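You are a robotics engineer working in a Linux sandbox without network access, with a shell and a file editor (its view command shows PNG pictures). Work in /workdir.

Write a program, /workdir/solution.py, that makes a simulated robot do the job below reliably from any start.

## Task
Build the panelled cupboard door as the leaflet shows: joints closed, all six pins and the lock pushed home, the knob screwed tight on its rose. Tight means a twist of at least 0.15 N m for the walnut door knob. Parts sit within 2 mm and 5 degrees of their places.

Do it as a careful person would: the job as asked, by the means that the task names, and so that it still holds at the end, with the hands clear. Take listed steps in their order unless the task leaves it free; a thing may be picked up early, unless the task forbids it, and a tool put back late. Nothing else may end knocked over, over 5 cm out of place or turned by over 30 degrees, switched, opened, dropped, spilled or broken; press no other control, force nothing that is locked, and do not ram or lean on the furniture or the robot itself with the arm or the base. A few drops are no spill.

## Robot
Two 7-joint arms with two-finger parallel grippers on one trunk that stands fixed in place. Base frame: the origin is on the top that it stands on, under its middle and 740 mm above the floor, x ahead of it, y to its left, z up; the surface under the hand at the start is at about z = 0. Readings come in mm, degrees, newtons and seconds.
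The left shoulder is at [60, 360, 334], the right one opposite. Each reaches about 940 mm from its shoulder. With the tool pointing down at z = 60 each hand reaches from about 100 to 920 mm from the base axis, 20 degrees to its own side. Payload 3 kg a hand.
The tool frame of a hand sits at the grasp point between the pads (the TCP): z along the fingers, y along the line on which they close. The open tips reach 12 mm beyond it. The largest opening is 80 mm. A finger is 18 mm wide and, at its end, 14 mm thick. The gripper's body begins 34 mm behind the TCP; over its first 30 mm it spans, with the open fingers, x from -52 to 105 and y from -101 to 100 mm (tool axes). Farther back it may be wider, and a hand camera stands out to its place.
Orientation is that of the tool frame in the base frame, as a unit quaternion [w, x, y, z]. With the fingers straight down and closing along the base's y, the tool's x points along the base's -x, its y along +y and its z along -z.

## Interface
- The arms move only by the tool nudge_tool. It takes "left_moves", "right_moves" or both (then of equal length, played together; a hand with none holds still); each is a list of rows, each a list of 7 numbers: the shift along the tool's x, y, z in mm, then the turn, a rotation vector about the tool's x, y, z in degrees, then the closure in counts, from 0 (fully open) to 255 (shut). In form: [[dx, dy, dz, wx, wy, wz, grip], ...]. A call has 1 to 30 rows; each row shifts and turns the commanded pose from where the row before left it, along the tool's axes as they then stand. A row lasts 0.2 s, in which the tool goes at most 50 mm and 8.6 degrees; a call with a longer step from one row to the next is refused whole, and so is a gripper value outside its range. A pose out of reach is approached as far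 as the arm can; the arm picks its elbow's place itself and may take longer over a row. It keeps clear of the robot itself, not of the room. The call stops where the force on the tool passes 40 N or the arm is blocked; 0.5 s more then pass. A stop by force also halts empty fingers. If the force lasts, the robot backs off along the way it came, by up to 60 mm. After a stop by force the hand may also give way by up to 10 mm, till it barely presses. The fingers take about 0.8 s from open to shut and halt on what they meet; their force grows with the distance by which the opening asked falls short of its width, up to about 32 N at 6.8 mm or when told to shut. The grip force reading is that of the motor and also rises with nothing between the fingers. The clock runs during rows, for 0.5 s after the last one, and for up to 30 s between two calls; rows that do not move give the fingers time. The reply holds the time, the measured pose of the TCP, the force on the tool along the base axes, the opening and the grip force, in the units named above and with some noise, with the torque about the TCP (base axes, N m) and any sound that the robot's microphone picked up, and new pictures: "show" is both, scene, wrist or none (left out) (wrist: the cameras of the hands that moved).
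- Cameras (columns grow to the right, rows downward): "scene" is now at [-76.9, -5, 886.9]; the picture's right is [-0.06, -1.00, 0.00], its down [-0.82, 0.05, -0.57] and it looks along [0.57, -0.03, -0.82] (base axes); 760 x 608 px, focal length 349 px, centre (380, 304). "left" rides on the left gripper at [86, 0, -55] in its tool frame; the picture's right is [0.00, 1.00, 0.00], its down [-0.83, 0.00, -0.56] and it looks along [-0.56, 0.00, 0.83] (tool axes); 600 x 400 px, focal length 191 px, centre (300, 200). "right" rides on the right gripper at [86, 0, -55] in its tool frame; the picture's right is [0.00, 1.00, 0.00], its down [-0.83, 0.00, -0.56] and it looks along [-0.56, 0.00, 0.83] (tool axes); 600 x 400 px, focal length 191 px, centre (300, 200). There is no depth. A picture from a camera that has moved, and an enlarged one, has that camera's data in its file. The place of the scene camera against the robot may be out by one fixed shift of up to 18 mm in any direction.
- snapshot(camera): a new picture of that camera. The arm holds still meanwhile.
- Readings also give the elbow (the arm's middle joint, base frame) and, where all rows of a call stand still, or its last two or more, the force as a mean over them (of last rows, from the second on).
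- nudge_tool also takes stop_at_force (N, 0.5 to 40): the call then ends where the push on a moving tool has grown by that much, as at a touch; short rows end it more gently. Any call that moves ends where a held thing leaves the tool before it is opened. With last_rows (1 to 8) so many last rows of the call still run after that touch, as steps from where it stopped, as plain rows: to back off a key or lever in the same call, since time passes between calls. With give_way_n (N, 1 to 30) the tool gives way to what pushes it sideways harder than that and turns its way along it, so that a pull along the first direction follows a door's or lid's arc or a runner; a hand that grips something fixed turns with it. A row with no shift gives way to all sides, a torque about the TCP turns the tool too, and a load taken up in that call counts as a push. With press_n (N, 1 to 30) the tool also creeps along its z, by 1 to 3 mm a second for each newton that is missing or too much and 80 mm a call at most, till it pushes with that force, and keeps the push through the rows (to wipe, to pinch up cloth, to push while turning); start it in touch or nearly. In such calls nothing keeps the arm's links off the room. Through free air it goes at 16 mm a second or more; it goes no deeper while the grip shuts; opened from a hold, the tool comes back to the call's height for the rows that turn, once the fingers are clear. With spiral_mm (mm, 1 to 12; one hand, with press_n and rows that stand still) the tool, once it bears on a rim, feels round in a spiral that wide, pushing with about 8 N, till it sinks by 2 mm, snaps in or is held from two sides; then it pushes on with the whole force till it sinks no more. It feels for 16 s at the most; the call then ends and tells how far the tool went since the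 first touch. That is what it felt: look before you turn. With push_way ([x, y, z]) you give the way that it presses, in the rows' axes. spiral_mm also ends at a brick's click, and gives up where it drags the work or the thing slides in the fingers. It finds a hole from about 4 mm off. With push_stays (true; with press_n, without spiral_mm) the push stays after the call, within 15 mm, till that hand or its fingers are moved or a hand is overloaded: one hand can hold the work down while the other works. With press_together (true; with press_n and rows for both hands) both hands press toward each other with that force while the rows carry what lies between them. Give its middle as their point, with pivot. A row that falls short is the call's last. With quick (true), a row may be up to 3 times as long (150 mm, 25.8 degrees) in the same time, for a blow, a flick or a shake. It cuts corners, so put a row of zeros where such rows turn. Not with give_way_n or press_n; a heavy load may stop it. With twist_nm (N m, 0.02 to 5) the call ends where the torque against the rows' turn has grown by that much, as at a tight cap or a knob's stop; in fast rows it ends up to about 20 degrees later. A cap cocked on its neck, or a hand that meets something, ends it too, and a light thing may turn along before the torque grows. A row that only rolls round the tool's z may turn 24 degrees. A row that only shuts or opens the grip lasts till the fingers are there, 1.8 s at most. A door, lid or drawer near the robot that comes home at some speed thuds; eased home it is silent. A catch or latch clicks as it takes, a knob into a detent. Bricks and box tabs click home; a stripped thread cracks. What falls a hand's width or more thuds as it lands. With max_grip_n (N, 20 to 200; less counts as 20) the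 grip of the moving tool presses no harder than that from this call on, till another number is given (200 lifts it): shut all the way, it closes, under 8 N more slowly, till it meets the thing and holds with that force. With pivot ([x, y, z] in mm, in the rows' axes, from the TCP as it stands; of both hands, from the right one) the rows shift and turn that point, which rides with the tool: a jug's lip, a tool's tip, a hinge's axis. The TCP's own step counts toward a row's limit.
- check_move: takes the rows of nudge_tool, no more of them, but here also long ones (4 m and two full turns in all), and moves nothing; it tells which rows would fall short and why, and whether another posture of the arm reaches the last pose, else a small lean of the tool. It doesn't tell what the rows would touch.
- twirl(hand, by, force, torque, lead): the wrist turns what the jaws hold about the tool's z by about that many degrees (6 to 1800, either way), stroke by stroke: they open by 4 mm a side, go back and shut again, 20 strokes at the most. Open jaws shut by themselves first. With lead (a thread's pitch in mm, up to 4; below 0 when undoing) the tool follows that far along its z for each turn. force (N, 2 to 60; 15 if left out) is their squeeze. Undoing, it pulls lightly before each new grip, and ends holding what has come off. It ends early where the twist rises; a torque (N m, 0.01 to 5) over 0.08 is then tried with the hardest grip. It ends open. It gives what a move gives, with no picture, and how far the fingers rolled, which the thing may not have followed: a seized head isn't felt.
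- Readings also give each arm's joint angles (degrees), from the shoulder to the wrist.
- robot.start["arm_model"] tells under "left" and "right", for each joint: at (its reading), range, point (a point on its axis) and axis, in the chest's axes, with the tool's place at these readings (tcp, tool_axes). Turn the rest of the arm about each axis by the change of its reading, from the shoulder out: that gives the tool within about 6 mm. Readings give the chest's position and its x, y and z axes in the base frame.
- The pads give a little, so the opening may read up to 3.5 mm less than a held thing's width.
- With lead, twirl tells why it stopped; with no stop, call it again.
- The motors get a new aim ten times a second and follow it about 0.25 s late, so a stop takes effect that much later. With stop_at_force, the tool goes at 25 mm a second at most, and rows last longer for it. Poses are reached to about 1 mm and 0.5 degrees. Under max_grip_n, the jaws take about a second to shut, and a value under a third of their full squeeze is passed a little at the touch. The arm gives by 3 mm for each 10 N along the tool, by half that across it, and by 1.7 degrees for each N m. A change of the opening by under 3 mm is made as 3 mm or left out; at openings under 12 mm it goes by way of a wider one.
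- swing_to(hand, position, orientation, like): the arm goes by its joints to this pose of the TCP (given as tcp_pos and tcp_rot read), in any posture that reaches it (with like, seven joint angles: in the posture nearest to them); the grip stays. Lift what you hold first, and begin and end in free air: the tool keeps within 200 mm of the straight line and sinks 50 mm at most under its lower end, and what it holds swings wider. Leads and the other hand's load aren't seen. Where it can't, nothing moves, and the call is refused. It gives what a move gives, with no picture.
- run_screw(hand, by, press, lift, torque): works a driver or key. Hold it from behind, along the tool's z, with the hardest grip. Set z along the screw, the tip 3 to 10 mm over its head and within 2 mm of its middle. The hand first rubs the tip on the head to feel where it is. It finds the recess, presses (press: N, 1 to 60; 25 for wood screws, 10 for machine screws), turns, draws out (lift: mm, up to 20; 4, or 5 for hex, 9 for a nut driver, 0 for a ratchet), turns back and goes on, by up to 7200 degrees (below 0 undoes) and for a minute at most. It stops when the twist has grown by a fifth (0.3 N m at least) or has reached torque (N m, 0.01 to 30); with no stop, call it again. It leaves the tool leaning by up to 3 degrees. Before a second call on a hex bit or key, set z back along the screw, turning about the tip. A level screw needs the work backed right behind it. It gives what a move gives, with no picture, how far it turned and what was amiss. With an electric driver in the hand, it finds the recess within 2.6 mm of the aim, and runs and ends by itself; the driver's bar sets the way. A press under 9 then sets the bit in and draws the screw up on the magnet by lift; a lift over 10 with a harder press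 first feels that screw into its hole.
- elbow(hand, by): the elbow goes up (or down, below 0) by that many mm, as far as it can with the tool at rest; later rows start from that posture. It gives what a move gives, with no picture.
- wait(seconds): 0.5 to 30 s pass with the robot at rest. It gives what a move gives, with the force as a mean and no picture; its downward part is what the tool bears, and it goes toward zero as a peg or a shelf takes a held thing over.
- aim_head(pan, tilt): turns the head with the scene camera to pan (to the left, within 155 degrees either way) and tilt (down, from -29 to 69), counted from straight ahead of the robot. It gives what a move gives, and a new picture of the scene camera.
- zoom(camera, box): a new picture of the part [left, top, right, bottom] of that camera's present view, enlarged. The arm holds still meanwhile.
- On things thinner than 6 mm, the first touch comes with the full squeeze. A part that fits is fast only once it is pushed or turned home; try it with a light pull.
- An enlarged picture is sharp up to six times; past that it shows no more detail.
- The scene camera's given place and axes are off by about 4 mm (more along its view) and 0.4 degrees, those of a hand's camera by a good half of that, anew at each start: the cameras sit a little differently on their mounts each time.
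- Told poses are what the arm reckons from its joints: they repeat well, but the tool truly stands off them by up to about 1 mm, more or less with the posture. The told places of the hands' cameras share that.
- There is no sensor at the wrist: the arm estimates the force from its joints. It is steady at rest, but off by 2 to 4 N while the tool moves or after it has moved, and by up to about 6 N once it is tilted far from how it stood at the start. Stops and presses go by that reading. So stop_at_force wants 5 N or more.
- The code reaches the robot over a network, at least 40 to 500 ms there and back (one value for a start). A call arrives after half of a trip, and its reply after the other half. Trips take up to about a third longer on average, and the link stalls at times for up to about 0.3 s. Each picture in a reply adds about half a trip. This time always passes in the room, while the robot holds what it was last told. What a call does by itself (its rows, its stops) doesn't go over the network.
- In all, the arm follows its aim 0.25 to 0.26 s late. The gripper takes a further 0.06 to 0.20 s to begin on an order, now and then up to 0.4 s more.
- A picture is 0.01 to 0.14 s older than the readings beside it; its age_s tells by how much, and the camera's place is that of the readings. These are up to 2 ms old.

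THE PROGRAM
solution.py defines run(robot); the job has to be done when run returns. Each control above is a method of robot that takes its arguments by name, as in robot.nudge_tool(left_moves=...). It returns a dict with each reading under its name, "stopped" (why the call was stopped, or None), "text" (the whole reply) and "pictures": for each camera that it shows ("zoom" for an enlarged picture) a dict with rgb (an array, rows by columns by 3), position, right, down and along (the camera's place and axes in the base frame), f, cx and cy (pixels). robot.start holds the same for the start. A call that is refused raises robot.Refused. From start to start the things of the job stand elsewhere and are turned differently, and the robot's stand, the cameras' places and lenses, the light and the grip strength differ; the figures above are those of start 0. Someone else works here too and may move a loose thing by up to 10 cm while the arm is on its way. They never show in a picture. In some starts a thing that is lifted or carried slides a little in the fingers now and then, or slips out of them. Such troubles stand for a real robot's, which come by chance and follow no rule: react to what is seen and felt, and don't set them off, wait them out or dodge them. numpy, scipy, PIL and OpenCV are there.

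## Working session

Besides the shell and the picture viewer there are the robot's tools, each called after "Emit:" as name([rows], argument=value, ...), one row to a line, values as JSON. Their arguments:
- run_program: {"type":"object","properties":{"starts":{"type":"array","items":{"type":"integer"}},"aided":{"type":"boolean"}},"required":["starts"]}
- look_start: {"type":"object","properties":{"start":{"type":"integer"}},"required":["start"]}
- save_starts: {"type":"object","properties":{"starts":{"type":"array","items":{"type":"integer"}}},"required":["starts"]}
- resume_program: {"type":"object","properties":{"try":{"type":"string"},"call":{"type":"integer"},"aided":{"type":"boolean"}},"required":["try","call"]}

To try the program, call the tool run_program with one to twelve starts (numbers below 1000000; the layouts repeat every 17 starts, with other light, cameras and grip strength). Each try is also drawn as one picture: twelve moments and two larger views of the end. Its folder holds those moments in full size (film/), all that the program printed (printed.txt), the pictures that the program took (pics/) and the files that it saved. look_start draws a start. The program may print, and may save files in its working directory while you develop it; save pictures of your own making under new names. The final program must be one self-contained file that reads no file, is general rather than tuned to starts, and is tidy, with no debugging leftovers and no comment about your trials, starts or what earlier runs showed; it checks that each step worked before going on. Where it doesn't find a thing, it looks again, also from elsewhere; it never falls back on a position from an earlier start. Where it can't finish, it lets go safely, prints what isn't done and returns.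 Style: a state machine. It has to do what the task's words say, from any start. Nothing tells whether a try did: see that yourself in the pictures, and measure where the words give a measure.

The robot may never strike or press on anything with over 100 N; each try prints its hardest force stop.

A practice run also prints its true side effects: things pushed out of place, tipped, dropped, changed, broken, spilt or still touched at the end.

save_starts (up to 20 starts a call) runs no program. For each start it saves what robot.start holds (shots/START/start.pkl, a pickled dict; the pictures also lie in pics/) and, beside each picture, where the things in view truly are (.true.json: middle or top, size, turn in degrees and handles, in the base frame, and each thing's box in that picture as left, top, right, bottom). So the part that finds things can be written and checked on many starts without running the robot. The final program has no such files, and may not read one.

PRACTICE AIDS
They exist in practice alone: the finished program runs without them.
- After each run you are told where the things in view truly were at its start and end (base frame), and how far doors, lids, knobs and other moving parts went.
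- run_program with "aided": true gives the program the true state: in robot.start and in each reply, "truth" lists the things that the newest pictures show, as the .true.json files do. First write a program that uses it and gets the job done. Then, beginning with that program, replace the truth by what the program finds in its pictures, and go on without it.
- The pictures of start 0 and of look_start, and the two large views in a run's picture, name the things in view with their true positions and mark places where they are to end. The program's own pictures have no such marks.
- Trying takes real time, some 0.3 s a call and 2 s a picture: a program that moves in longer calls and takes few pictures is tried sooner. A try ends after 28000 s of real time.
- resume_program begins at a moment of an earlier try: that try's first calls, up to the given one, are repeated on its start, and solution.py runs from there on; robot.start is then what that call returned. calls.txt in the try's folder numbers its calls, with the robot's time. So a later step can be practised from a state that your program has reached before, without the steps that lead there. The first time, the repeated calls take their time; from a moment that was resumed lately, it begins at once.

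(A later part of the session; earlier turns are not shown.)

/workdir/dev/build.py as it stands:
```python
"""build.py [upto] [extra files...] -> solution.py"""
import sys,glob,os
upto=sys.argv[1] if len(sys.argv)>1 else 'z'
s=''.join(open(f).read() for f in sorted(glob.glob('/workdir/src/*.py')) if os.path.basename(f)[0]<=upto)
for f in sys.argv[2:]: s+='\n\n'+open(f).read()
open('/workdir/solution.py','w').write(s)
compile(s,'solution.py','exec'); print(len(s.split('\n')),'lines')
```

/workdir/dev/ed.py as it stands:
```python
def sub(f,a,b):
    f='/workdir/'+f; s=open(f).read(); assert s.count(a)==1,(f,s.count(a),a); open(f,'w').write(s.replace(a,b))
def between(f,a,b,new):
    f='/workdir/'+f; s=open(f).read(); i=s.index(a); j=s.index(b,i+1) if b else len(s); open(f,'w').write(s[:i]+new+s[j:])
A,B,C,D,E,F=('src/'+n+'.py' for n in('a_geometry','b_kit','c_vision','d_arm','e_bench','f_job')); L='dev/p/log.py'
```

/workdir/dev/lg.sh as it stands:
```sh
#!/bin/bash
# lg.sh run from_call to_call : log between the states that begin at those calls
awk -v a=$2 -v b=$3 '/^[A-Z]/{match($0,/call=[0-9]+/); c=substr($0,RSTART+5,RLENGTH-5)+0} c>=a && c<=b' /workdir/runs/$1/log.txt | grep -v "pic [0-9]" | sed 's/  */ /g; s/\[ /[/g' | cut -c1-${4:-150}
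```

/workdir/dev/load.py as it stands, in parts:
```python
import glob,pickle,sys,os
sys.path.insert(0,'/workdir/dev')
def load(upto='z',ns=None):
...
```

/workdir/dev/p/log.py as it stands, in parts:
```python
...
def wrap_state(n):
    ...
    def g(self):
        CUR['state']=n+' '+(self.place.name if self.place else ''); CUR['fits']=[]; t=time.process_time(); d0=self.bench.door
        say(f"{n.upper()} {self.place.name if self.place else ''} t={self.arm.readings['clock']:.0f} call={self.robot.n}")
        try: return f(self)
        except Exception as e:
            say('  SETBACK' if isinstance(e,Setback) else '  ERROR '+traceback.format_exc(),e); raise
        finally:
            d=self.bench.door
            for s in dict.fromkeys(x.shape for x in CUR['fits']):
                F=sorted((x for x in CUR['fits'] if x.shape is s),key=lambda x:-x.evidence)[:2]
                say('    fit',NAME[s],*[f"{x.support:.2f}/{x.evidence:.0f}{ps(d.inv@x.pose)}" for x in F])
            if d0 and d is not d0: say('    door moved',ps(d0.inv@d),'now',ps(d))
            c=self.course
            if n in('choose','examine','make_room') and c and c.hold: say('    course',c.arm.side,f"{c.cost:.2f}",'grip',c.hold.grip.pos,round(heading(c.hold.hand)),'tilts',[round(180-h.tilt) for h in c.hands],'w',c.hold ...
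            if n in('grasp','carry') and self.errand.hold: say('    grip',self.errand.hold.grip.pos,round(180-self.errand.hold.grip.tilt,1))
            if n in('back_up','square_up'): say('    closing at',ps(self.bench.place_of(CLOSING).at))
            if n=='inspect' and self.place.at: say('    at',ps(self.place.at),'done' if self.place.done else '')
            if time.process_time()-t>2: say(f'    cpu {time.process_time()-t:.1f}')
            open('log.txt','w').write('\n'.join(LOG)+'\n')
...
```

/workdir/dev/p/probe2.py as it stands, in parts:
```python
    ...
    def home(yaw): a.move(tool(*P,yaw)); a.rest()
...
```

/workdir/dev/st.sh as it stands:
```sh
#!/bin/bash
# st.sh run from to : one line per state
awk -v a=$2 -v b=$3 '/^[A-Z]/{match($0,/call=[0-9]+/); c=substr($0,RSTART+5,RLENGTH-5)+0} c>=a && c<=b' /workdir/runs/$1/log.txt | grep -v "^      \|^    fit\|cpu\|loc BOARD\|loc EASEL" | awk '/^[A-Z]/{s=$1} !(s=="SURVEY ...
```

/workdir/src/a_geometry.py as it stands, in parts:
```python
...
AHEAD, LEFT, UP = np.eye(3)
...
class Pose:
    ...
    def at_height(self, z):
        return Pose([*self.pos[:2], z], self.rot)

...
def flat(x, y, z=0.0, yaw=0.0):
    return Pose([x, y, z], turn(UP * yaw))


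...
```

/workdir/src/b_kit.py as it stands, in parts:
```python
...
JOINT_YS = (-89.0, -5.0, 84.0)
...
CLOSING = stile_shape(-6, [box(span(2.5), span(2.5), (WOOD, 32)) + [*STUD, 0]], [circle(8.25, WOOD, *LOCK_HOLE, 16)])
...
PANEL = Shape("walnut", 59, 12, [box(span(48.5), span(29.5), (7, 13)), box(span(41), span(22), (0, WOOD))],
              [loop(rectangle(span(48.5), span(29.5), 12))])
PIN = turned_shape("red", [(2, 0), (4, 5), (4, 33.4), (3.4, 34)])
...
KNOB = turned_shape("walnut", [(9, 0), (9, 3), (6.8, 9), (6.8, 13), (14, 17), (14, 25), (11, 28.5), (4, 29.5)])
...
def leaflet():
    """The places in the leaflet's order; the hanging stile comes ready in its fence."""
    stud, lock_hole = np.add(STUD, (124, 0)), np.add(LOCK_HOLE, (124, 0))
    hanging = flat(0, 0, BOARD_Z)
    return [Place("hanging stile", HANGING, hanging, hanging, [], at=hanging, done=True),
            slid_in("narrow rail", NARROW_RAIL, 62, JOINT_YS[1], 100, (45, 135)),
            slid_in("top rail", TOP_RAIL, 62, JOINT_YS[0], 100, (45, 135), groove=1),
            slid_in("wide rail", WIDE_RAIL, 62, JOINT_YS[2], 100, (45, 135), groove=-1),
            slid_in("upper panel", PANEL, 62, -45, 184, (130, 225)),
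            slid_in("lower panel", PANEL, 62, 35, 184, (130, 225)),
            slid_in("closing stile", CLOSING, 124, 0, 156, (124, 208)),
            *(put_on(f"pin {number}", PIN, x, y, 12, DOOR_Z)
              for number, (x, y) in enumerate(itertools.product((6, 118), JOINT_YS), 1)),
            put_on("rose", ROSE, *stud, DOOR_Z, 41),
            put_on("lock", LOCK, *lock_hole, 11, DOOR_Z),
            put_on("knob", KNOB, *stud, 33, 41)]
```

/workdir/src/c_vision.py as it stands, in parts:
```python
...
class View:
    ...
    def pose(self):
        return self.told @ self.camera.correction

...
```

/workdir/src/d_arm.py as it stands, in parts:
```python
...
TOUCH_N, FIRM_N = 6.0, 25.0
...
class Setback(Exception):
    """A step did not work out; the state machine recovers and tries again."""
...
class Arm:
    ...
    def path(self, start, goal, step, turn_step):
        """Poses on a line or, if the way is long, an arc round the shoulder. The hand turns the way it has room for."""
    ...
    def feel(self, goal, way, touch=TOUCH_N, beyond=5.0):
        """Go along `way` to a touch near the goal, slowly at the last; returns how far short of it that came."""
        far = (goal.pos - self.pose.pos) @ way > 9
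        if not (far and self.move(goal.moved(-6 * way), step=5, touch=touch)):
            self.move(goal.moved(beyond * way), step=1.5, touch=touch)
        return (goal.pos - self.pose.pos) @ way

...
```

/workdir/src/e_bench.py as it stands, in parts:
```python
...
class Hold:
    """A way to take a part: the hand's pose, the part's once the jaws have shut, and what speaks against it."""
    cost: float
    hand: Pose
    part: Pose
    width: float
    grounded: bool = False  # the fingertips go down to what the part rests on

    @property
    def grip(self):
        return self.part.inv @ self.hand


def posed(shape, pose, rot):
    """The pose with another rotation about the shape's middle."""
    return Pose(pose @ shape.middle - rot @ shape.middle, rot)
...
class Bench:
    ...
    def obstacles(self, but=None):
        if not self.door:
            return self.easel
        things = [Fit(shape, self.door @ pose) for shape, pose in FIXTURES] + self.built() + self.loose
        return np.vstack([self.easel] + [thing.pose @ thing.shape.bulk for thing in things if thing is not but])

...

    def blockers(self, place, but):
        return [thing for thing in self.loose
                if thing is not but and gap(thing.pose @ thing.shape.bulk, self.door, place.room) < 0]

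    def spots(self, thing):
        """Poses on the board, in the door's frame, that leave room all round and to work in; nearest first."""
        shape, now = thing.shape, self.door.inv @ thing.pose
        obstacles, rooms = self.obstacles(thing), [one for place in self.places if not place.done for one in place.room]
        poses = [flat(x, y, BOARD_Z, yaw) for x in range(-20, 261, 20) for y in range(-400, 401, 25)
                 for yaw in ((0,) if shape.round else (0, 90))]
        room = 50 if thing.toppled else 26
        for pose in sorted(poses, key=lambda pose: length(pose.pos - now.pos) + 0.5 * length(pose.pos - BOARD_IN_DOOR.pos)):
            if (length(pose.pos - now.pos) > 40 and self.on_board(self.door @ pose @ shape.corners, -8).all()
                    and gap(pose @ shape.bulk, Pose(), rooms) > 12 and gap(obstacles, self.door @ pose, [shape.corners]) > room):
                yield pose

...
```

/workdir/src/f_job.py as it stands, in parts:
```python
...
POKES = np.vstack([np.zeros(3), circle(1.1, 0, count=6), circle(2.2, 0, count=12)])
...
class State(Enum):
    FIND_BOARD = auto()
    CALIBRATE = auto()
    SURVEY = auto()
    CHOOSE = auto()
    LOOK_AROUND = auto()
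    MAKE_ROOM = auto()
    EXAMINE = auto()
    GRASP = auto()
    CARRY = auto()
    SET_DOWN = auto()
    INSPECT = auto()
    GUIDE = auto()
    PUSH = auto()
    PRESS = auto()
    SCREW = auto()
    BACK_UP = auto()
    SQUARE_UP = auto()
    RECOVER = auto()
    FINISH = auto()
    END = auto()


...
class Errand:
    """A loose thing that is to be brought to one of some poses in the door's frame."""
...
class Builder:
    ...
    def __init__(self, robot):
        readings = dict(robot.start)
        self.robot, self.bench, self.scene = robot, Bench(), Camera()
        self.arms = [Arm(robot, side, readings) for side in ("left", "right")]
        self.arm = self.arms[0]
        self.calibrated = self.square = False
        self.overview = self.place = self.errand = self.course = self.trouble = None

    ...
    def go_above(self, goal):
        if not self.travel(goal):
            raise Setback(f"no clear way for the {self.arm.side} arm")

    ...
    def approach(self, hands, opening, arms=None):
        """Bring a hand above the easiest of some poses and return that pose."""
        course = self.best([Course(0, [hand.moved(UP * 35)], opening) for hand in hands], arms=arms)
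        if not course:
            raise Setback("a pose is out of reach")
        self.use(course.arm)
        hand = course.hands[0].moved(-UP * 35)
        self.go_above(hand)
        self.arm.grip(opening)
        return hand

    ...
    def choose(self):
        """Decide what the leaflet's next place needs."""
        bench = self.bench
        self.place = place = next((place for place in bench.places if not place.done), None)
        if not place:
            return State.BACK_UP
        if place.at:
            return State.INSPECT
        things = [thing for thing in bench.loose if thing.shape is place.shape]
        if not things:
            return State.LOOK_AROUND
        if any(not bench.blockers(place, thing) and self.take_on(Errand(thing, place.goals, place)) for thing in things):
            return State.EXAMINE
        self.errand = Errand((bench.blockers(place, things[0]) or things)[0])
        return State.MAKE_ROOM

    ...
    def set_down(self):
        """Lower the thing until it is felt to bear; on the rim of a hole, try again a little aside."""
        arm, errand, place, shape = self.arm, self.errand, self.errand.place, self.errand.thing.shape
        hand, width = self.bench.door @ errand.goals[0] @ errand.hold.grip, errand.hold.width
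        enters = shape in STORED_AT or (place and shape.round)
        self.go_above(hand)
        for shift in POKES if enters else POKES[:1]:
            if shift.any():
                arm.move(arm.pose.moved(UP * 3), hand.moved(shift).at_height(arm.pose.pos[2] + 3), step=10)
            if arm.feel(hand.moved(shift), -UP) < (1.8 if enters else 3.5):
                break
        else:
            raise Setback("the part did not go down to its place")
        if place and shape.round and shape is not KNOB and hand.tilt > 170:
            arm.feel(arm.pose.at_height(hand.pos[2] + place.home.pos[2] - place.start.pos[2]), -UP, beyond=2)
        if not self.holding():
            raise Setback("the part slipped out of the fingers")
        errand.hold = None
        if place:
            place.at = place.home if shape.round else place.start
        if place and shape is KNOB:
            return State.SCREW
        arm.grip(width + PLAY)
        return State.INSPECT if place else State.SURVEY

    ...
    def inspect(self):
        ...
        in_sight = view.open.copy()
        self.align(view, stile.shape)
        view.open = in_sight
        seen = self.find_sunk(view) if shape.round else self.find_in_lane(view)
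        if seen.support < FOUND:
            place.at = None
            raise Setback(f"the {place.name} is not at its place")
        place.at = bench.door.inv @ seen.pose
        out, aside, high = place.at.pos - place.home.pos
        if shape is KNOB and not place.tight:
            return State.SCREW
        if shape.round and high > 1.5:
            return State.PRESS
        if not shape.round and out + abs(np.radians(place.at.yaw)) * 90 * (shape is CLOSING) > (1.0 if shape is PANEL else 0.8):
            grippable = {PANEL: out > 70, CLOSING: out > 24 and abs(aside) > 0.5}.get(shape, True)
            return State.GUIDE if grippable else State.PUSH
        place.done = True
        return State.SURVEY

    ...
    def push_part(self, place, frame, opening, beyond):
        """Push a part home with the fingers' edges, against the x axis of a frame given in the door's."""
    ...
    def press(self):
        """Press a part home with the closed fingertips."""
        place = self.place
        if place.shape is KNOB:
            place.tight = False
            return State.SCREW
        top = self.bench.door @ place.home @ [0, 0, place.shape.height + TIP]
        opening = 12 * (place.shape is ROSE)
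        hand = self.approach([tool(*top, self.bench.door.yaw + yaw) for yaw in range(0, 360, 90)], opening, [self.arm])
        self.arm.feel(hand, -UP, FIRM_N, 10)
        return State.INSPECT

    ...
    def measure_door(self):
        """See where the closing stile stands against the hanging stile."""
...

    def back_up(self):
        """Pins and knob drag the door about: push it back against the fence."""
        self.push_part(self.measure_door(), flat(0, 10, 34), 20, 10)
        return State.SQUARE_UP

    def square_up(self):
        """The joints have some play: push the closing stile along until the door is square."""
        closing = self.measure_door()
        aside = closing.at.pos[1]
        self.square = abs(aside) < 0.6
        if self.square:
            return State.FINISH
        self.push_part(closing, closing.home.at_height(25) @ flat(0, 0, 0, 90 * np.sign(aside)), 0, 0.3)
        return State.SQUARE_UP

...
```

```bash
cd /workdir && dev/lg.sh 024_start3 171 215 140 | grep -v "check\|cpu\|loc [BEPRLKC]\|fit [BFR]" | sed 's/nudge//; s/j3=[-0-9]* e[0-9]*//' | head -48; dev/st.sh 024_start7 118 200 150
```

```text
SET_DOWN wide rail t=271 call=172
 #174  r [100.5 84.2 70. ] y180 w49.6 g34 F[0. -1.4 -0.8]  
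 #175  r [99.6 84. 29.3] y-180 w49.6 g34 F[0.6 0.1 -0.3]  
 #176  r [99.6 84. 25. ] y-180 w49.6 g34 F[0.2 -1.6 0.1]  TOUCH 
 #177  r [99.6 83.9 24.9] y-180 w57.6 g0 F[0.4 -1.7 0. ]  
INSPECT wide rail t=279 call=177
 #180  r [99.8 41.8 165.3] y-180 w57.6 g0 F[0.9 -0.3 0.2]  
 true [99.4 84.1] z[9.0, 29.0] y0 t0
 fit HANGING 0.92/182[0.0 0.0 9.0 y0.0 t0]
 fit WIDE_RAIL 1.00/140[100.0 83.8 9.0 y0.4 t0] 1.00/140[100.0 83.8 9.0 y0.4 t0]
 door moved [-0.1 -0.2 0.6 y0.0 t0] now [438.9 -55.7 -0.3 y-0.3 t0]
 at [100.0 83.8 9.0 y0.4 t0] 
GUIDE wide rail t=281 call=181
 #184  r [99.8 84.3 66. ] y-180 w57.6 g0 F[0.3 -1.6 0.3]  
 #185  r [100.2 83.9 41.2] y-180 w57.8 g0 F[0.6 0.6 1.4]  TOUCH 
 SETBACK the fingers met something on their way down
RECOVER wide rail t=286 call=185
 #187  r [99.7 84.1 110.4] y-180 w57.6 g0 F[0.8 -0.2 0.3]  
FIND_BOARD wide rail t=288 call=187
 #189  r [-16.4 -424.4 300.4] y0 w57.6 g0 F[1.2 -0.5 -0.1]  
 door moved [0.4 0.3 0.3 y0.1 t0] now [439.3 -55.5 0.0 y-0.2 t0]
SURVEY wide rail t=294 call=192
CHOOSE wide rail t=294 call=194
 course right 0.48 grip [0. 0. 15.] 15 tilts [0, 0] w 50 goal [100.0 84.0 9.0 y0.0 t0]
INSPECT wide rail t=294 call=194
 #197  r [100.3 41.2 162.7] y-0 w57.6 g0 F[2.3 -2. 0.2]  
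 true [115.2 138.9] z[9.0, 29.0] y2 t0
 SETBACK the wide rail is not at its place
 fit HANGING 0.94/191[0.0 0.0 9.0 y0.0 t0]
 fit WIDE_RAIL 0.19/5[105.0 87.6 9.1 y1.4 t0] 0.17/4[99.2 87.4 9.1 y1.4 t0]
 door moved [-0.3 -0.0 -0.3 y0.0 t0] now [439.1 -55.5 -0.3 y-0.2 t0]
RECOVER wide rail t=305 call=198
 #200  r [100.6 40.9 163. ] y-0 w57.6 g0 F[2.4 -1.9 0.1]  
FIND_BOARD wide rail t=307 call=200
 #202  r [-16.6 -424. 300.9] y0 w57.6 g0 F[0.9 0. 0.8]  
 door moved [0.4 -0.1 0.3 y-0.0 t0] now [439.4 -55.6 0.0 y-0.2 t0]
SURVEY wide rail t=311 call=205
 loc WIDE_RAIL 1.00[116.0 137.8 9.4 y1.8 t0]
CHOOSE wide rail t=311 call=207
 course right 1.19 grip [-28. 0. 15.] 2 tilts [0, 0] w 50 goal [100.0 84.0 9.0 y0.0 t0]
EXAMINE wide rail t=311 call=208
 #210  r [121.9 253.7 135.7] y2 w57.6 g0 F[1. -0.8 0.3]  
 true [115.1 139. ] z[9.0, 29.0] y2 t0
 loc WIDE_RAIL 0.99[115.2 138.3 9.2 y1.9 t0]
 #213  r [132.9 22.4 132.9] y2 w57.6 g0 F[1.7 -0.4 0.4]  
 true [115.1 139. ] z[9.0, 29.0] y2 t0
 loc WIDE_RAIL 0.55[115.4 136.4 11.2 y2.5 t2]
 #217  r [86.7 135.4 134.5] y3 w57.6 g0 F[0.5 -0.4 0.5]  
CARRY top rail @122; true [99.4 -90. ] z[55.0, 76.0] y-0 t0; grip [0.2 0. 14.9] 0.0
SET_DOWN top rail @125; SETBACK stopped in row 5 (right hand): the held thing left the tool; the commanded pose is
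RECOVER top rail @128
FIND_BOARD top rail @131; door moved [0.5 -0.4 0.2 y-0.1 t0]
EXAMINE top rail @139; true [99. -74.5] z[9.0, 29.0] y-2 t0; loc TOP_RAIL 0.98[98.8 -74.7 9.6 y177.5 t0]; true [99. -74.5] z[9.0, 29.0] y-2 t0; loc TO
GRASP top rail @150; grip [0.7 0. 14.6] 0.0
CARRY top rail @155; true [99. -88.5] z[54.0, 74.0] y-0 t0; grip [0.7 0. 14.6] 0.0
SET_DOWN top rail @158
INSPECT top rail @163; true [100. -90.5] z[9.0, 29.0] y-0 t0; door moved [-0.4 0.4 -0.0 y-0.0 t0]; at [100.4 -90.5 9.1 y-0.3 t0] 
GUIDE top rail @167; SETBACK the fingers met something on their way down
RECOVER top rail @171
FIND_BOARD top rail @173; door moved [0.4 -0.4 0.0 y0.0 t0]
INSPECT top rail @180; true [153. -106.5] z[9.0, 29.0] y-0 t0; SETBACK the top rail is not at its place; door moved [-0.3 0.5 -0.2 y-0.0 t0]
RECOVER top rail @184
FIND_BOARD top rail @186; door moved [0.4 -0.5 0.2 y0.0 t0]
EXAMINE top rail @194; true [153. -106.5] z[9.0, 29.0] y-0 t0; loc TOP_RAIL 1.00[152.6 -106.3 9.3 y-0.1 t0]; true [153. -106.5] z[9.0, 29.0] y-0 t0; l
```

```bash
cd /workdir && for s in 3 4 5 7 15; do echo == $s $(grep -c "^PRESS" runs/024_start$s/log.txt); dev/st.sh 024_start$s 0 2000 | grep "INSPECT \(rose\|lock\|knob\)\|PRESS\|BACK_UP\|SQUARE" | sed 's/door moved [^]]*\];//; s/INSPECT //' | cut -c1-100; done
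```

```text
== 3 0
rose @602; true [128.1 -48.2] z[29.0, 33.0] y2 t0;  at [126.9 -47.0 29.7 y-0.0 t0] done
lock @634; true [127.4 40. ] z[11.0, 38.0] y0 t0;  at [127.0 40.0 11.3 y0.0 t0] done
knob @667; true [126.8 -43.9] z[33.0, 62.0] y-4 t0;  at [127.0 -46.9 34.3 y-0.0 t0] done
BACK_UP @675;  closing at [125.0 2.2 9.3 y0.4 t0]
SQUARE_UP @687;  closing at [124.2 1.5 9.3 y0.0 t0]
SQUARE_UP @698;  closing at [124.7 0.1 9.5 y0.0 t0]
== 4 0
rose @546; true [127.8 -45.9] z[29.0, 33.0] y0 t0;  at [127.0 -47.0 29.3 y0.0 t0] done
lock @578; true [127.3 40.1] z[11.0, 38.0] y-180 t0;  at [127.0 40.0 11.3 y0.0 t0] done
knob @612; true [127.4 -45.7] z[33.0, 62.0] y20 t0;  at [127.0 -46.7 34.4 y0.0 t0] done
BACK_UP @620;  closing at [124.8 1.2 9.5 y-0.0 t0]
SQUARE_UP @631;  closing at [123.9 0.1 9.6 y0.0 t0]
== 5 0
rose @542; true [127. -47.2] z[29.0, 33.0] y-28 t0;  at [126.9 -47.0 29.0 y-0.0 t0] done
lock @574; true [126.7 41.2] z[11.0, 38.0] y0 t0;  at [127.0 40.2 11.3 y0.0 t0] done
knob @608; true [127.1 -49.3] z[33.0, 62.0] y157 t0;  at [126.9 -47.0 34.0 y-0.0 t0] done
BACK_UP @616;  closing at [124.9 0.8 9.5 y-0.2 t0]
SQUARE_UP @627;  closing at [123.6 -0.1 9.6 y0.0 t0]
== 7 0
rose @645; true [126.6 -47.5] z[29.0, 33.0] y2 t0;  at [127.0 -47.3 29.1 y0.0 t0] done
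lock @678; true [127. 40.2] z[11.0, 38.0] y1 t0;  at [126.9 40.0 11.4 y-0.0 t0] done
knob @711; true [126.4 -44. ] z[33.0, 62.0] y-116 t0;  at [127.0 -47.0 34.1 y0.0 t0] done
BACK_UP @719;  closing at [125.0 2.2 9.5 y0.3 t0]
SQUARE_UP @730;  closing at [124.2 1.2 9.5 y-0.1 t0]
SQUARE_UP @741;  closing at [124.6 -0.1 9.5 y0.0 t0]
== 15 0
rose @572; true [126.5 -46.9] z[29.0, 33.0] y-31 t0;  at [126.9 -47.1 28.8 y0.0 t0] done
lock @605; true [128.2 40.2] z[11.0, 38.0] y1 t0;  at [127.0 40.1 11.6 y0.0 t0] done
knob @638; true [126.8 -48.9] z[33.0, 62.0] y-45 t0;  at [126.9 -47.0 32.4 y-0.0 t0] done
BACK_UP @646;  closing at [124.5 -0.1 9.5 y0.0 t0]
SQUARE_UP @657;  closing at [124.1 -0.9 9.6 y-0.0 t0]
SQUARE_UP @668;  closing at [124.4 -0.3 9.6 y-0.0 t0]
```

```bash
cd /workdir && python3 - <<'E'
import sys; sys.path.insert(0,'/workdir/dev')
from ed import *
sub(F,"    BACK_UP = auto()\n","    CLOSE_UP = auto()\n")
sub(F,"self.calibrated = self.square = False","self.calibrated = self.closed = self.square = False")
sub(F,"""        if not place:
            return State.BACK_UP
""","""        if not self.closed and (not place or place.shape is PIN):
            return State.CLOSE_UP
        if not place:
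            return State.SQUARE_UP
""")
sub(F,"""        if place and shape.round and shape is not KNOB and hand.tilt > 170:
            arm.feel(arm.pose.at_height(hand.pos[2] + place.home.pos[2] - place.start.pos[2]), -UP, beyond=2)
""","""        if place and shape.round and shape is not KNOB and hand.tilt > 170:
            if arm.feel(arm.pose.at_height(hand.pos[2] + place.home.pos[2] - place.start.pos[2]), -UP, beyond=2) > 8:
                raise Setback(f"the {place.name} does not go through")
""")
sub(F,"""        self.go_above(hand)
        for shift in POKES""","""        self.closed = self.closed and not place
        self.go_above(hand)
        for shift in POKES""")
sub(F,"""        self.arm.feel(hand, -UP, FIRM_N, 10)
""","""        if self.arm.feel(hand, -UP, FIRM_N, 10) > 6:
            place.at = None
            raise Setback(f"the {place.name} is stuck and has to come out again")
""")
sub(F,"""        out, aside, high = place.at.pos - place.home.pos
""","""        out, aside, high = place.at.pos - place.home.pos
""")
sub(F,"""        if not shape.round and out + abs(np.radians(place.at.yaw)) * 90 * (shape is CLOSING) > (1.0 if shape is PANEL else 0.8):
""","""        if not shape.round and place.joint_gap > (1.0 if shape is PANEL else 0.8):
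""")
sub(B,"""    @property
    def goals(self):""","""    @property
    def joint_gap(self):
        \"\"\"How far a part that slides in still stands out; a stile at its worse end.\"\"\"
        return self.at.pos[0] - self.home.pos[0] + abs(np.radians(self.at.yaw)) * 90 * (self.shape is CLOSING)

    @property
    def goals(self):""")
between(F,"    def back_up(self):","    def square_up(self):",'''    def close_up(self):
        """Pins and knob drag the door about: push it back against the fence when a joint has opened, and at the end."""
        closing = self.measure_door()
        if closing.joint_gap > 1.2 or not self.place:
            blockers = self.bench.blockers(closing)
            if blockers:
                self.errand = Errand(blockers[0])
                return State.MAKE_ROOM
            self.push_part(closing, flat(0, 10, 34), 20, 10)
            closing.at = closing.home
        self.closed = True
        return State.CHOOSE

''')
sub(E,"    def blockers(self, place, but):","    def blockers(self, place, but=None):")
sub(E,"""        obstacles, rooms = self.obstacles(thing), [one for place in self.places if not place.done for one in place.room]
""","""        obstacles = self.obstacles(thing)
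        rooms = [one for place in self.places if not place.done or place.shape is CLOSING for one in place.room]
""")
sub(B,"""              for number, (x, y) in enumerate(itertools.product((6, 118), JOINT_YS), 1)),""","""              for number, (x, y) in enumerate(itertools.product((6, 118), sorted(JOINT_YS, key=abs)[::-1]), 1)),""")
sub(L,"('back_up','square_up')","('close_up','square_up')")
E
python3 dev/build.py z dev/p/log.py
```

```text
1740 lines
```

Emit:
run_program(starts=[6,8,10,11,13,14,16,12], aided=true)

```text
start 6: the program ran to its end; ended at 1600 s after 1117 calls; force stops 0; side effects: none; picture: runs/025_start6/film.png
truly, at the start (base frame, mm): top door rail middle [480.0, -217.0, 19.0], turned -87.0 degrees; narrow door rail middle [480.0, -140.0, 19.0], turned 88.0 degrees; wide door rail middle [450.0, -311.0, 19.0], turned -97.0 degrees; raised walnut panel middle [457.0, 225.0, 19.0], turned 0.0 degrees; raised walnut panel middle [431.0, 351.0, 19.0], turned -37.0 degrees; closing stile middle [618.0, -142.0, 25.0], turned 79.0 degrees; red joint pin middle [562.0, 225.0, 29.0], turned 90.0 degrees; red joint pin middle [562.0, 267.0, 29.0], turned 90.0 degrees; red joint pin middle [562.0, 309.0, 29.0], turned 90.0 degrees; red joint pin middle [604.0, 225.0, 29.0], turned 90.0 degrees; red joint pin middle [604.0, 267.0, 29.0], turned 90.0 degrees; red joint pin middle [604.0, 309.0, 29.0], turned 90.0 degrees; brass lock barrel middle [639.0, 76.0, 23.0], turned 80.0 degrees; brass knob rose middle [672.0, 245.0, 21.0], turned 90.0 degrees; walnut door knob middle [668.0, 170.0, 24.0], turned 147.0 degrees; hanging stile middle [439.0, 45.0, 19.0], turned 90.0 degrees
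truly, at the end (base frame, mm): top door rail middle [502.0, -43.0, 19.0], turned 91.0 degrees; narrow door rail middle [501.0, 41.0, 19.0], turned 91.0 degrees; wide door rail middle [501.0, 130.0, 19.0], turned 91.0 degrees; raised walnut panel middle [501.0, 2.0, 19.0], turned 91.0 degrees; raised walnut panel middle [501.0, 82.0, 19.0], turned -89.0 degrees; closing stile middle [564.0, 47.0, 25.0], turned 91.0 degrees; red joint pin middle [445.0, -44.0, 29.0], turned 79.0 degrees; red joint pin middle [559.0, -42.0, 29.0], turned 57.0 degrees; red joint pin middle [445.0, 129.0, 29.0], turned 80.0 degrees; red joint pin middle [445.0, 40.0, 29.0], turned 57.0 degrees; red joint pin middle [557.0, 131.0, 29.0], turned 58.0 degrees; red joint pin middle [558.0, 42.0, 29.0], turned 57.0 degrees; brass lock barrel middle [566.0, 88.0, 25.0], turned 95.0 degrees; brass knob rose middle [567.0, 0.0, 31.0], turned 91.0 degrees; walnut door knob middle [566.0, 0.0, 48.0], turned 112.0 degrees
Not done: knob, squaring up (last trouble: None).
real 1666 cpu 123

start 8: the program ran to its end; ended at 1001 s after 778 calls; force stops 0; side effects: none; picture: runs/025_start8/film.png
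truly, at the start (base frame, mm): top door rail middle [480.0, -217.0, 19.0], turned -87.0 degrees; narrow door rail middle [480.0, -140.0, 19.0], turned 88.0 degrees; wide door rail middle [541.0, -322.0, 19.0], turned 79.0 degrees; raised walnut panel middle [458.0, 245.0, 19.0], turned 93.0 degrees; raised walnut panel middle [424.0, 363.0, 19.0], turned 71.0 degrees; closing stile middle [704.0, -228.0, 25.0], turned 86.0 degrees; red joint pin middle [562.0, 225.0, 29.0], turned 90.0 degrees; red joint pin middle [562.0, 267.0, 29.0], turned 90.0 degrees; red joint pin middle [562.0, 309.0, 29.0], turned 90.0 degrees; red joint pin middle [604.0, 225.0, 29.0], turned 90.0 degrees; red joint pin middle [604.0, 267.0, 29.0], turned 90.0 degrees; red joint pin middle [604.0, 309.0, 29.0], turned 90.0 degrees; brass lock barrel middle [635.0, 165.0, 23.0], turned -140.0 degrees; brass knob rose middle [672.0, 245.0, 21.0], turned 90.0 degrees; walnut door knob middle [682.0, 196.0, 24.0], turned 135.0 degrees; hanging stile middle [439.0, 45.0, 19.0], turned 90.0 degrees
truly, at the end (base frame, mm): top door rail middle [501.0, -44.0, 19.0], turned 90.0 degrees; narrow door rail middle [501.0, 40.0, 19.0], turned 90.0 degrees; wide door rail middle [501.0, 129.0, 19.0], turned 90.0 degrees; raised walnut panel middle [501.0, 80.0, 19.0], turned 90.0 degrees; raised walnut panel middle [500.0, 1.0, 19.0], turned 90.0 degrees; closing stile middle [563.0, 45.0, 25.0], turned 90.0 degrees; red joint pin middle [445.0, -44.0, 29.0], turned 90.0 degrees; red joint pin middle [556.0, -44.0, 29.0], turned 56.0 degrees; red joint pin middle [445.0, 129.0, 29.0], turned 79.0 degrees; red joint pin middle [445.0, 40.0, 29.0], turned 57.0 degrees; red joint pin middle [556.0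, 40.0, 29.0], turned 57.0 degrees; red joint pin middle [556.0, 129.0, 29.0], turned 56.0 degrees; brass lock barrel middle [565.0, 85.0, 25.0], turned -97.0 degrees; brass knob rose middle [565.0, -2.0, 31.0], turned 121.0 degrees; walnut door knob middle [565.0, -2.0, 48.0], turned 83.0 degrees
The door is built.
GUIDE wide rail: the fingers met something on their @158 
INSPECT wide rail: the wide rail is not at its place @171 
real 1162 cpu 98

start 10: the program ran to its end; ended at 1051 s after 686 calls; force stops 0; side effects: none; picture: runs/025_start10/film.png
truly, at the start (base frame, mm): top door rail middle [430.0, -417.0, 19.0], turned -87.0 degrees; narrow door rail middle [430.0, -340.0, 19.0], turned 88.0 degrees; wide door rail middle [413.0, -527.0, 19.0], turned 109.0 degrees; raised walnut panel middle [408.0, 45.0, 19.0], turned 93.0 degrees; raised walnut panel middle [369.0, 150.0, 19.0], turned -125.0 degrees; closing stile middle [578.0, -280.0, 25.0], turned 94.0 degrees; red joint pin middle [512.0, 25.0, 29.0], turned 90.0 degrees; red joint pin middle [512.0, 67.0, 29.0], turned 90.0 degrees; red joint pin middle [512.0, 109.0, 29.0], turned 90.0 degrees; red joint pin middle [554.0, 25.0, 29.0], turned 90.0 degrees; red joint pin middle [554.0, 67.0, 29.0], turned 90.0 degrees; red joint pin middle [554.0, 109.0, 29.0], turned 90.0 degrees; brass lock barrel middle [463.0, 213.0, 23.0], turned 52.0 degrees; brass knob rose middle [622.0, 45.0, 21.0], turned 90.0 degrees; walnut door knob middle [521.0, 216.0, 24.0], turned -179.0 degrees; cupboard door kit board middle [500.0, -155.0, 12.0], turned 90.0 degrees
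truly, at the end (base frame, mm): top door rail middle [451.0, -244.0, 19.0], turned 90.0 degrees; narrow door rail middle [451.0, -160.0, 19.0], turned 90.0 degrees; wide door rail middle [451.0, -71.0, 19.0], turned 90.0 degrees; raised walnut panel middle [451.0, -200.0, 19.0], turned 90.0 degrees; raised walnut panel middle [451.0, -121.0, 19.0], turned -90.0 degrees; closing stile middle [513.0, -155.0, 25.0], turned 90.0 degrees; red joint pin middle [395.0, -160.0, 29.0], turned 79.0 degrees; red joint pin middle [506.0, -244.0, 29.0], turned 56.0 degrees; red joint pin middle [395.0, -71.0, 29.0], turned 101.0 degrees; red joint pin middle [506.0, -71.0, 29.0], turned 101.0 degrees; red joint pin middle [395.0, -244.0, 29.0], turned 57.0 degrees; red joint pin middle [506.0, -160.0, 29.0], turned 57.0 degrees; brass lock barrel middle [516.0, -115.0, 25.0], turned 90.0 degrees; brass knob rose middle [514.0, -202.0, 31.0], turned 60.0 degrees; walnut door knob middle [515.0, -202.0, 48.0], turned 94.0 degrees; hanging stile middle [389.0, -155.0, 19.0], turned 90.0 degrees
The door is built.
real 1164 cpu 114

start 11: the program ran to its end; ended at 1507 s after 919 calls; force stops 0; side effects: none; picture: runs/025_start11/film.png
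truly, at the start (base frame, mm): top door rail middle [480.0, -317.0, 19.0], turned -87.0 degrees; narrow door rail middle [501.0, -243.0, 19.0], turned 71.0 degrees; wide door rail middle [480.0, -494.0, 17.0], turned 72.0 degrees; raised walnut panel middle [481.0, 124.0, 19.0], turned 84.0 degrees; raised walnut panel middle [424.0, 264.0, 19.0], turned -152.0 degrees; closing stile middle [641.0, -42.0, 25.0], turned -121.0 degrees; red joint pin middle [562.0, 125.0, 29.0], turned 90.0 degrees; red joint pin middle [562.0, 167.0, 29.0], turned 90.0 degrees; red joint pin middle [562.0, 209.0, 29.0], turned 90.0 degrees; red joint pin middle [604.0, 125.0, 29.0], turned 90.0 degrees; red joint pin middle [604.0, 167.0, 29.0], turned 90.0 degrees; red joint pin middle [604.0, 209.0, 29.0], turned 90.0 degrees; brass lock barrel middle [714.0, 317.0, 23.0], turned 164.0 degrees; brass knob rose middle [672.0, 145.0, 21.0], turned 90.0 degrees; walnut door knob middle [706.0, 244.0, 24.0], turned 54.0 degrees; cupboard door kit board middle [550.0, -55.0, 12.0], turned 90.0 degrees
truly, at the end (base frame, mm): top door rail middle [500.0, -144.0, 19.0], turned 90.0 degrees; narrow door rail middle [501.0, -60.0, 19.0], turned 90.0 degrees; wide door rail middle [501.0, 29.0, 19.0], turned 90.0 degrees; raised walnut panel middle [500.0, -19.0, 19.0], turned 90.0 degrees; raised walnut panel middle [500.0, -99.0, 19.0], turned 90.0 degrees; closing stile middle [563.0, -55.0, 25.0], turned 90.0 degrees; red joint pin middle [445.0, 29.0, 29.0], turned 88.0 degrees; red joint pin middle [445.0, -144.0, 29.0], turned 34.0 degrees; red joint pin middle [557.0, -60.0, 29.0], turned 34.0 degrees; red joint pin middle [445.0, -60.0, 29.0], turned 100.0 degrees; red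 joint pin middle [556.0, -144.0, 29.0], turned 56.0 degrees; red joint pin middle [557.0, 29.0, 29.0], turned 101.0 degrees; brass lock barrel middle [566.0, -15.0, 25.0], turned 91.0 degrees; brass knob rose middle [564.0, -102.0, 31.0], turned 91.0 degrees; walnut door knob middle [565.0, -102.0, 48.0], turned -4.0 degrees
The door is built.
CARRY narrow rail: the held thing left the tool; the  @53 
SET_DOWN wide rail: the part did not go down to its pl @172 x3
CARRY upper panel: the held thing left the tool; the  @341 
GRASP pin 1: the jaws did not close on the part @540 
real 1489 cpu 144

start 13: the program ran to its end; ended at 1314 s after 724 calls; force stops 0; side effects: none; picture: runs/025_start13/film.png
truly, at the start (base frame, mm): top door rail middle [480.0, -217.0, 19.0], turned -87.0 degrees; narrow door rail middle [480.0, -140.0, 19.0], turned 88.0 degrees; wide door rail middle [453.0, -347.0, 19.0], turned -30.0 degrees; raised walnut panel middle [458.0, 245.0, 19.0], turned 93.0 degrees; raised walnut panel middle [458.0, 350.0, 19.0], turned 86.0 degrees; closing stile middle [656.0, -104.0, 25.0], turned 91.0 degrees; red joint pin middle [562.0, 225.0, 29.0], turned 90.0 degrees; red joint pin middle [562.0, 267.0, 29.0], turned 90.0 degrees; red joint pin middle [562.0, 309.0, 29.0], turned 90.0 degrees; red joint pin middle [604.0, 225.0, 29.0], turned 90.0 degrees; red joint pin middle [604.0, 267.0, 29.0], turned 90.0 degrees; red joint pin middle [604.0, 309.0, 29.0], turned 90.0 degrees; brass lock barrel middle [580.0, 463.0, 23.0], turned -90.0 degrees; brass knob rose middle [672.0, 245.0, 21.0], turned 90.0 degrees; walnut door knob middle [709.0, 175.0, 24.0], turned -55.0 degrees; cupboard door kit board middle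 [550.0, 45.0, 12.0], turned 90.0 degrees
truly, at the end (base frame, mm): top door rail middle [501.0, -43.0, 19.0], turned 90.0 degrees; narrow door rail middle [501.0, 41.0, 19.0], turned 90.0 degrees; wide door rail middle [501.0, 130.0, 19.0], turned 90.0 degrees; raised walnut panel middle [500.0, 81.0, 19.0], turned 90.0 degrees; raised walnut panel middle [500.0, 1.0, 19.0], turned 90.0 degrees; closing stile middle [563.0, 46.0, 25.0], turned 90.0 degrees; red joint pin middle [557.0, 129.0, 29.0], turned 79.0 degrees; red joint pin middle [556.0, -43.0, 29.0], turned 57.0 degrees; red joint pin middle [445.0, -44.0, 29.0], turned 56.0 degrees; red joint pin middle [445.0, 40.0, 29.0], turned 57.0 degrees; red joint pin middle [445.0, 129.0, 29.0], turned 56.0 degrees; red joint pin middle [556.0, 40.0, 29.0], turned 56.0 degrees; brass lock barrel middle [565.0, 85.0, 25.0], turned -90.0 degrees; brass knob rose middle [565.0, -1.0, 31.0], turned 93.0 degrees; walnut door knob middle [565.0, -1.0, 48.0], turned -112.0 degrees
The door is built.
real 1252 cpu 86

start 14: the program ran to its end; ended at 1073 s after 717 calls; force stops 0; side effects: none; picture: runs/025_start14/film.png
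truly, at the start (base frame, mm): top door rail middle [480.0, -267.0, 19.0], turned -87.0 degrees; narrow door rail middle [480.0, -190.0, 19.0], turned 88.0 degrees; wide door rail middle [440.0, -392.0, 19.0], turned 18.0 degrees; raised walnut panel middle [485.0, 194.0, 19.0], turned 97.0 degrees; raised walnut panel middle [410.0, 295.0, 19.0], turned 120.0 degrees; closing stile middle [655.0, -336.0, 25.0], turned 67.0 degrees; red joint pin middle [562.0, 175.0, 29.0], turned 90.0 degrees; red joint pin middle [562.0, 217.0, 29.0], turned 90.0 degrees; red joint pin middle [562.0, 259.0, 29.0], turned 90.0 degrees; red joint pin middle [604.0, 175.0, 29.0], turned 90.0 degrees; red joint pin middle [604.0, 217.0, 29.0], turned 90.0 degrees; red joint pin middle [604.0, 259.0, 29.0], turned 90.0 degrees; brass lock barrel middle [550.0, 406.0, 23.0], turned -121.0 degrees; brass knob rose middle [672.0, 195.0, 21.0], turned 90.0 degrees; walnut door knob middle [581.0, 322.0, 24.0], turned -66.0 degrees; cupboard door kit board middle [550.0, -5.0, 12.0], turned 90.0 degrees
truly, at the end (base frame, mm): top door rail middle [501.0, -94.0, 19.0], turned 90.0 degrees; narrow door rail middle [501.0, -10.0, 19.0], turned 90.0 degrees; wide door rail middle [501.0, 79.0, 19.0], turned 90.0 degrees; raised walnut panel middle [501.0, 30.0, 19.0], turned 90.0 degrees; raised walnut panel middle [501.0, -50.0, 19.0], turned 90.0 degrees; closing stile middle [563.0, -5.0, 25.0], turned 90.0 degrees; red joint pin middle [445.0, -94.0, 29.0], turned 97.0 degrees; red joint pin middle [556.0, -94.0, 29.0], turned 56.0 degrees; red joint pin middle [445.0, 79.0, 29.0], turned 81.0 degrees; red joint pin middle [445.0, -10.0, 29.0], turned 56.0 degrees; red joint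 pin middle [556.0, -10.0, 29.0], turned 56.0 degrees; red joint pin middle [557.0, 79.0, 29.0], turned 56.0 degrees; brass lock barrel middle [565.0, 35.0, 25.0], turned -89.0 degrees; brass knob rose middle [564.0, -52.0, 31.0], turned 91.0 degrees; walnut door knob middle [565.0, -52.0, 48.0], turned -125.0 degrees
The door is built.
GRASP top rail: the fingers met something on their @93 
real 1228 cpu 109

start 16: the program ran to its end; ended at 1057 s after 697 calls; force stops 0; side effects: none; picture: runs/025_start16/film.png
truly, at the start (base frame, mm): top door rail middle [430.0, -267.0, 19.0], turned -87.0 degrees; narrow door rail middle [395.0, -191.0, 19.0], turned 90.0 degrees; wide door rail middle [375.0, -394.0, 19.0], turned -64.0 degrees; raised walnut panel middle [408.0, 195.0, 19.0], turned 93.0 degrees; raised walnut panel middle [438.0, 304.0, 19.0], turned -43.0 degrees; closing stile middle [594.0, -236.0, 25.0], turned 128.0 degrees; red joint pin middle [512.0, 175.0, 29.0], turned 90.0 degrees; red joint pin middle [512.0, 217.0, 29.0], turned 90.0 degrees; red joint pin middle [512.0, 259.0, 29.0], turned 90.0 degrees; red joint pin middle [554.0, 175.0, 29.0], turned 90.0 degrees; red joint pin middle [554.0, 217.0, 29.0], turned 90.0 degrees; red joint pin middle [554.0, 259.0, 29.0], turned 90.0 degrees; brass lock barrel middle [524.0, 365.0, 23.0], turned 169.0 degrees; brass knob rose middle [622.0, 195.0, 21.0], turned 90.0 degrees; walnut door knob middle [613.0, 93.0, 24.0], turned 155.0 degrees; cupboard door kit board middle [500.0, -5.0, 12.0], turned 90.0 degrees
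truly, at the end (base frame, mm): top door rail middle [451.0, -93.0, 19.0], turned 90.0 degrees; narrow door rail middle [451.0, -9.0, 19.0], turned 90.0 degrees; wide door rail middle [451.0, 80.0, 19.0], turned 90.0 degrees; raised walnut panel middle [451.0, 31.0, 19.0], turned 91.0 degrees; raised walnut panel middle [452.0, -48.0, 19.0], turned -90.0 degrees; closing stile middle [513.0, -4.0, 25.0], turned 90.0 degrees; red joint pin middle [507.0, -93.0, 29.0], turned 57.0 degrees; red joint pin middle [507.0, 80.0, 29.0], turned 57.0 degrees; red joint pin middle [395.0, -93.0, 29.0], turned 56.0 degrees; red joint pin middle [507.0, -9.0, 29.0], turned 57.0 degrees; red joint pin middle [395.0, -9.0, 29.0], turned 57.0 degrees; red joint pin middle [395.0, 79.0, 29.0], turned 56.0 degrees; brass lock barrel middle [516.0, 36.0, 25.0], turned 90.0 degrees; brass knob rose middle [516.0, -51.0, 31.0], turned 91.0 degrees; walnut door knob middle [515.0, -51.0, 48.0], turned 123.0 degrees
The door is built.
real 1203 cpu 105

start 12: the program ran to its end; ended at 1287 s after 694 calls; force stops 0; side effects: none; picture: runs/025_start12/film.png
truly, at the start (base frame, mm): top door rail middle [423.0, -379.0, 19.0], turned 92.0 degrees; narrow door rail middle [480.0, -290.0, 19.0], turned 88.0 degrees; wide door rail middle [445.0, -535.0, 19.0], turned 13.0 degrees; raised walnut panel middle [462.0, 120.0, 19.0], turned -85.0 degrees; raised walnut panel middle [458.0, 200.0, 19.0], turned 86.0 degrees; closing stile middle [630.0, -174.0, 25.0], turned -168.0 degrees; red joint pin middle [562.0, 75.0, 29.0], turned 90.0 degrees; red joint pin middle [562.0, 117.0, 29.0], turned 90.0 degrees; red joint pin middle [562.0, 159.0, 29.0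], turned 90.0 degrees; red joint pin middle [604.0, 75.0, 29.0], turned 90.0 degrees; red joint pin middle [604.0, 117.0, 29.0], turned 90.0 degrees; red joint pin middle [604.0, 159.0, 29.0], turned 90.0 degrees; brass lock barrel middle [600.0, 298.0, 23.0], turned -6.0 degrees; brass knob rose middle [672.0, 95.0, 21.0], turned 90.0 degrees; walnut door knob middle [662.0, 148.0, 24.0], turned 117.0 degrees; cupboard door kit board middle [550.0, -105.0, 12.0], turned 90.0 degrees
truly, at the end (base frame, mm): top door rail middle [501.0, -193.0, 19.0], turned 90.0 degrees; narrow door rail middle [501.0, -109.0, 19.0], turned 90.0 degrees; wide door rail middle [501.0, -20.0, 19.0], turned 90.0 degrees; raised walnut panel middle [501.0, -69.0, 19.0], turned -89.0 degrees; raised walnut panel middle [501.0, -149.0, 19.0], turned 91.0 degrees; closing stile middle [563.0, -104.0, 25.0], turned 90.0 degrees; red joint pin middle [445.0, -110.0, 29.0], turned 79.0 degrees; red joint pin middle [445.0, -194.0, 29.0], turned 56.0 degrees; red joint pin middle [556.0, -193.0, 29.0], turned 56.0 degrees; red joint pin middle [445.0, -21.0, 29.0], turned 79.0 degrees; red joint pin middle [556.0, -20.0, 29.0], turned 101.0 degrees; red joint pin middle [556.0, -109.0, 29.0], turned 56.0 degrees; brass lock barrel middle [566.0, -64.0, 25.0], turned -91.0 degrees; brass knob rose middle [565.0, -152.0, 31.0], turned 120.0 degrees; walnut door knob middle [565.0, -151.0, 48.0], turned 60.0 degrees
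The door is built.
SET_DOWN pin 1: the pin 1 does not go through @359 
real 1315 cpu 121
```

```bash
cd /workdir && for s in 6 8; do echo == $s; dev/st.sh 025_start$s 0 2000 260 | grep " lock\| knob\|CLOSE_UP\|SQUARE" | grep -v "^CLOSE_UP pin" | sed 's/door moved [^]]*\];//; s/course.*//' | cut -c1-200 | head -16; done; grep -A12 "^SCREW" runs/025_start6/log.txt | head -24 | grep "twirl\|fit" | cut -c1-260
```

```text
== 6
EXAMINE lock @713; true [258.5 -25.6] z[9.0, 36.0] y0 t0; true [258.5 -25.6] z[9.0, 36.0] y0 t0; loc LOCK 0.89[259.3 -25.4 10.3 y2.3 t0]; 
GRASP lock @720; grip [-0.2 0. 31.6] 0.0
CARRY lock @725; true [126.3 40.2] z[53.0, 80.0] y0 t0; true [126.3 40.2] z[53.0, 80.0] y0 t0;  grip [-0.2 0. 31.6] 0.0
SET_DOWN lock @729
INSPECT lock @735; true [125.8 39.3] z[11.0, 38.0] y0 t0;  at [126.9 40.0 11.8 y0.0 t0] done
EXAMINE knob @744; true [227.7 126.2] z[9.0, 39.0] y57 t0; true [227.7 126.2] z[9.0, 39.0] y57 t0; loc KNOB 0.99[228.4 126.4 9.6 y-0.2 t0]; 
GRASP knob @751; grip [-0.6 0. 26.2] 0.0
CARRY knob @756; true [126.3 -47.2] z[54.0, 84.0] y57 t0; true [126.3 -47.2] z[54.0, 84.0] y57 t0;  grip [-0.6 0. 26.2] 0.0
SET_DOWN knob @760
SCREW knob @764
INSPECT knob @768; true [125.8 -44.2] z[33.0, 62.0] y30 t0;  at [127.0 -46.9 34.7 y0.0 t0] 
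PRESS knob @772
SCREW knob @772
INSPECT knob @779; true [125.4 -47.2] z[33.0, 62.0] y31 t0;  at [127.0 -46.9 34.8 y0.0 t0] 
PRESS knob @783
SCREW knob @783
== 8
EXAMINE lock @686; true [195.6 120.3] z[9.0, 36.0] y130 t0; true [195.6 120.3] z[9.0, 36.0] y130 t0; loc LOCK 0.85[195.4 120.3 9.8 y1.3 t2]; 
GRASP lock @693; grip [-0.2 -0. 31.2] 0.0
CARRY lock @698; true [127.4 39.5] z[54.0, 81.0] y173 t0; true [127.4 39.5] z[54.0, 81.0] y173 t0;  grip [-0.2 -0. 31.2] 0.0
SET_DOWN lock @702
INSPECT lock @709; true [126.7 39.5] z[11.0, 38.0] y173 t0;  at [127.0 40.1 11.8 y-0.0 t0] done
EXAMINE knob @719; true [242.1 151.6] z[9.0, 39.0] y45 t0; true [242.1 151.6] z[9.0, 39.0] y45 t0; loc KNOB 0.99[242.3 151.7 9.1 y-0.3 t0]; 
GRASP knob @726; grip [-0.4 0.3 25.6] 0.0
CARRY knob @731; true [126.7 -47.1] z[53.0, 83.0] y16 t0; true [126.7 -47.1] z[53.0, 83.0] y16 t0;  grip [-0.4 0.3 25.6] 0.0
SET_DOWN knob @735
SCREW knob @747
INSPECT knob @751; true [124.8 -46.2] z[33.0, 62.0] y-6 t0;  at [127.0 -46.9 34.0 y0.0 t0] done
CLOSE_UP @759;  closing at [124.0 0.0 9.0 y0.0 t0]
SQUARE_UP @770;  closing at [123.8 0.2 8.9 y0.1 t0]
      #765 twirl l [126.  -45.2  62.6] y99 w41.9 g0 F[ 0.9  0.8 -0.4] j3=45 e500  fingers rolled: 1160.0 | strokes: 7
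      #766 twirl l [125.7 -43.8  61. ] y99 w41.9 g0 F[ 0.6 -0.1  0.8] j3=46 e497  fingers rolled: 900.0 | strokes: 6
      #767 twirl l [125.5 -44.1  60.9] y-165 w41.9 g0 F[-0.3  1.1  0.4] j3=32 e524 the twist at the wrist rose to the torque asked for fingers rolled: 122.0 | strokes: 3 | stopped: the twist at the wrist rose to the torque asked for
    fit CLOSING 0.86/114[124.0 0.2 9.8 y0.1 t0]
    fit KNOB 0.88/82[127.0 -46.9 34.6 y0.0 t0] 0.88/81[127.0 -46.9 34.7 y0.0 t0]
      #778 twirl l [126.5 -47.2  60.5] y170 w41.9 g0 F[0.6 1.2 0.6] j3=36 e516 the twist at the wrist rose to the torque asked for fingers rolled: 2.0 | strokes: 2 | stopped: the twist at the wrist rose to the torque asked for
```

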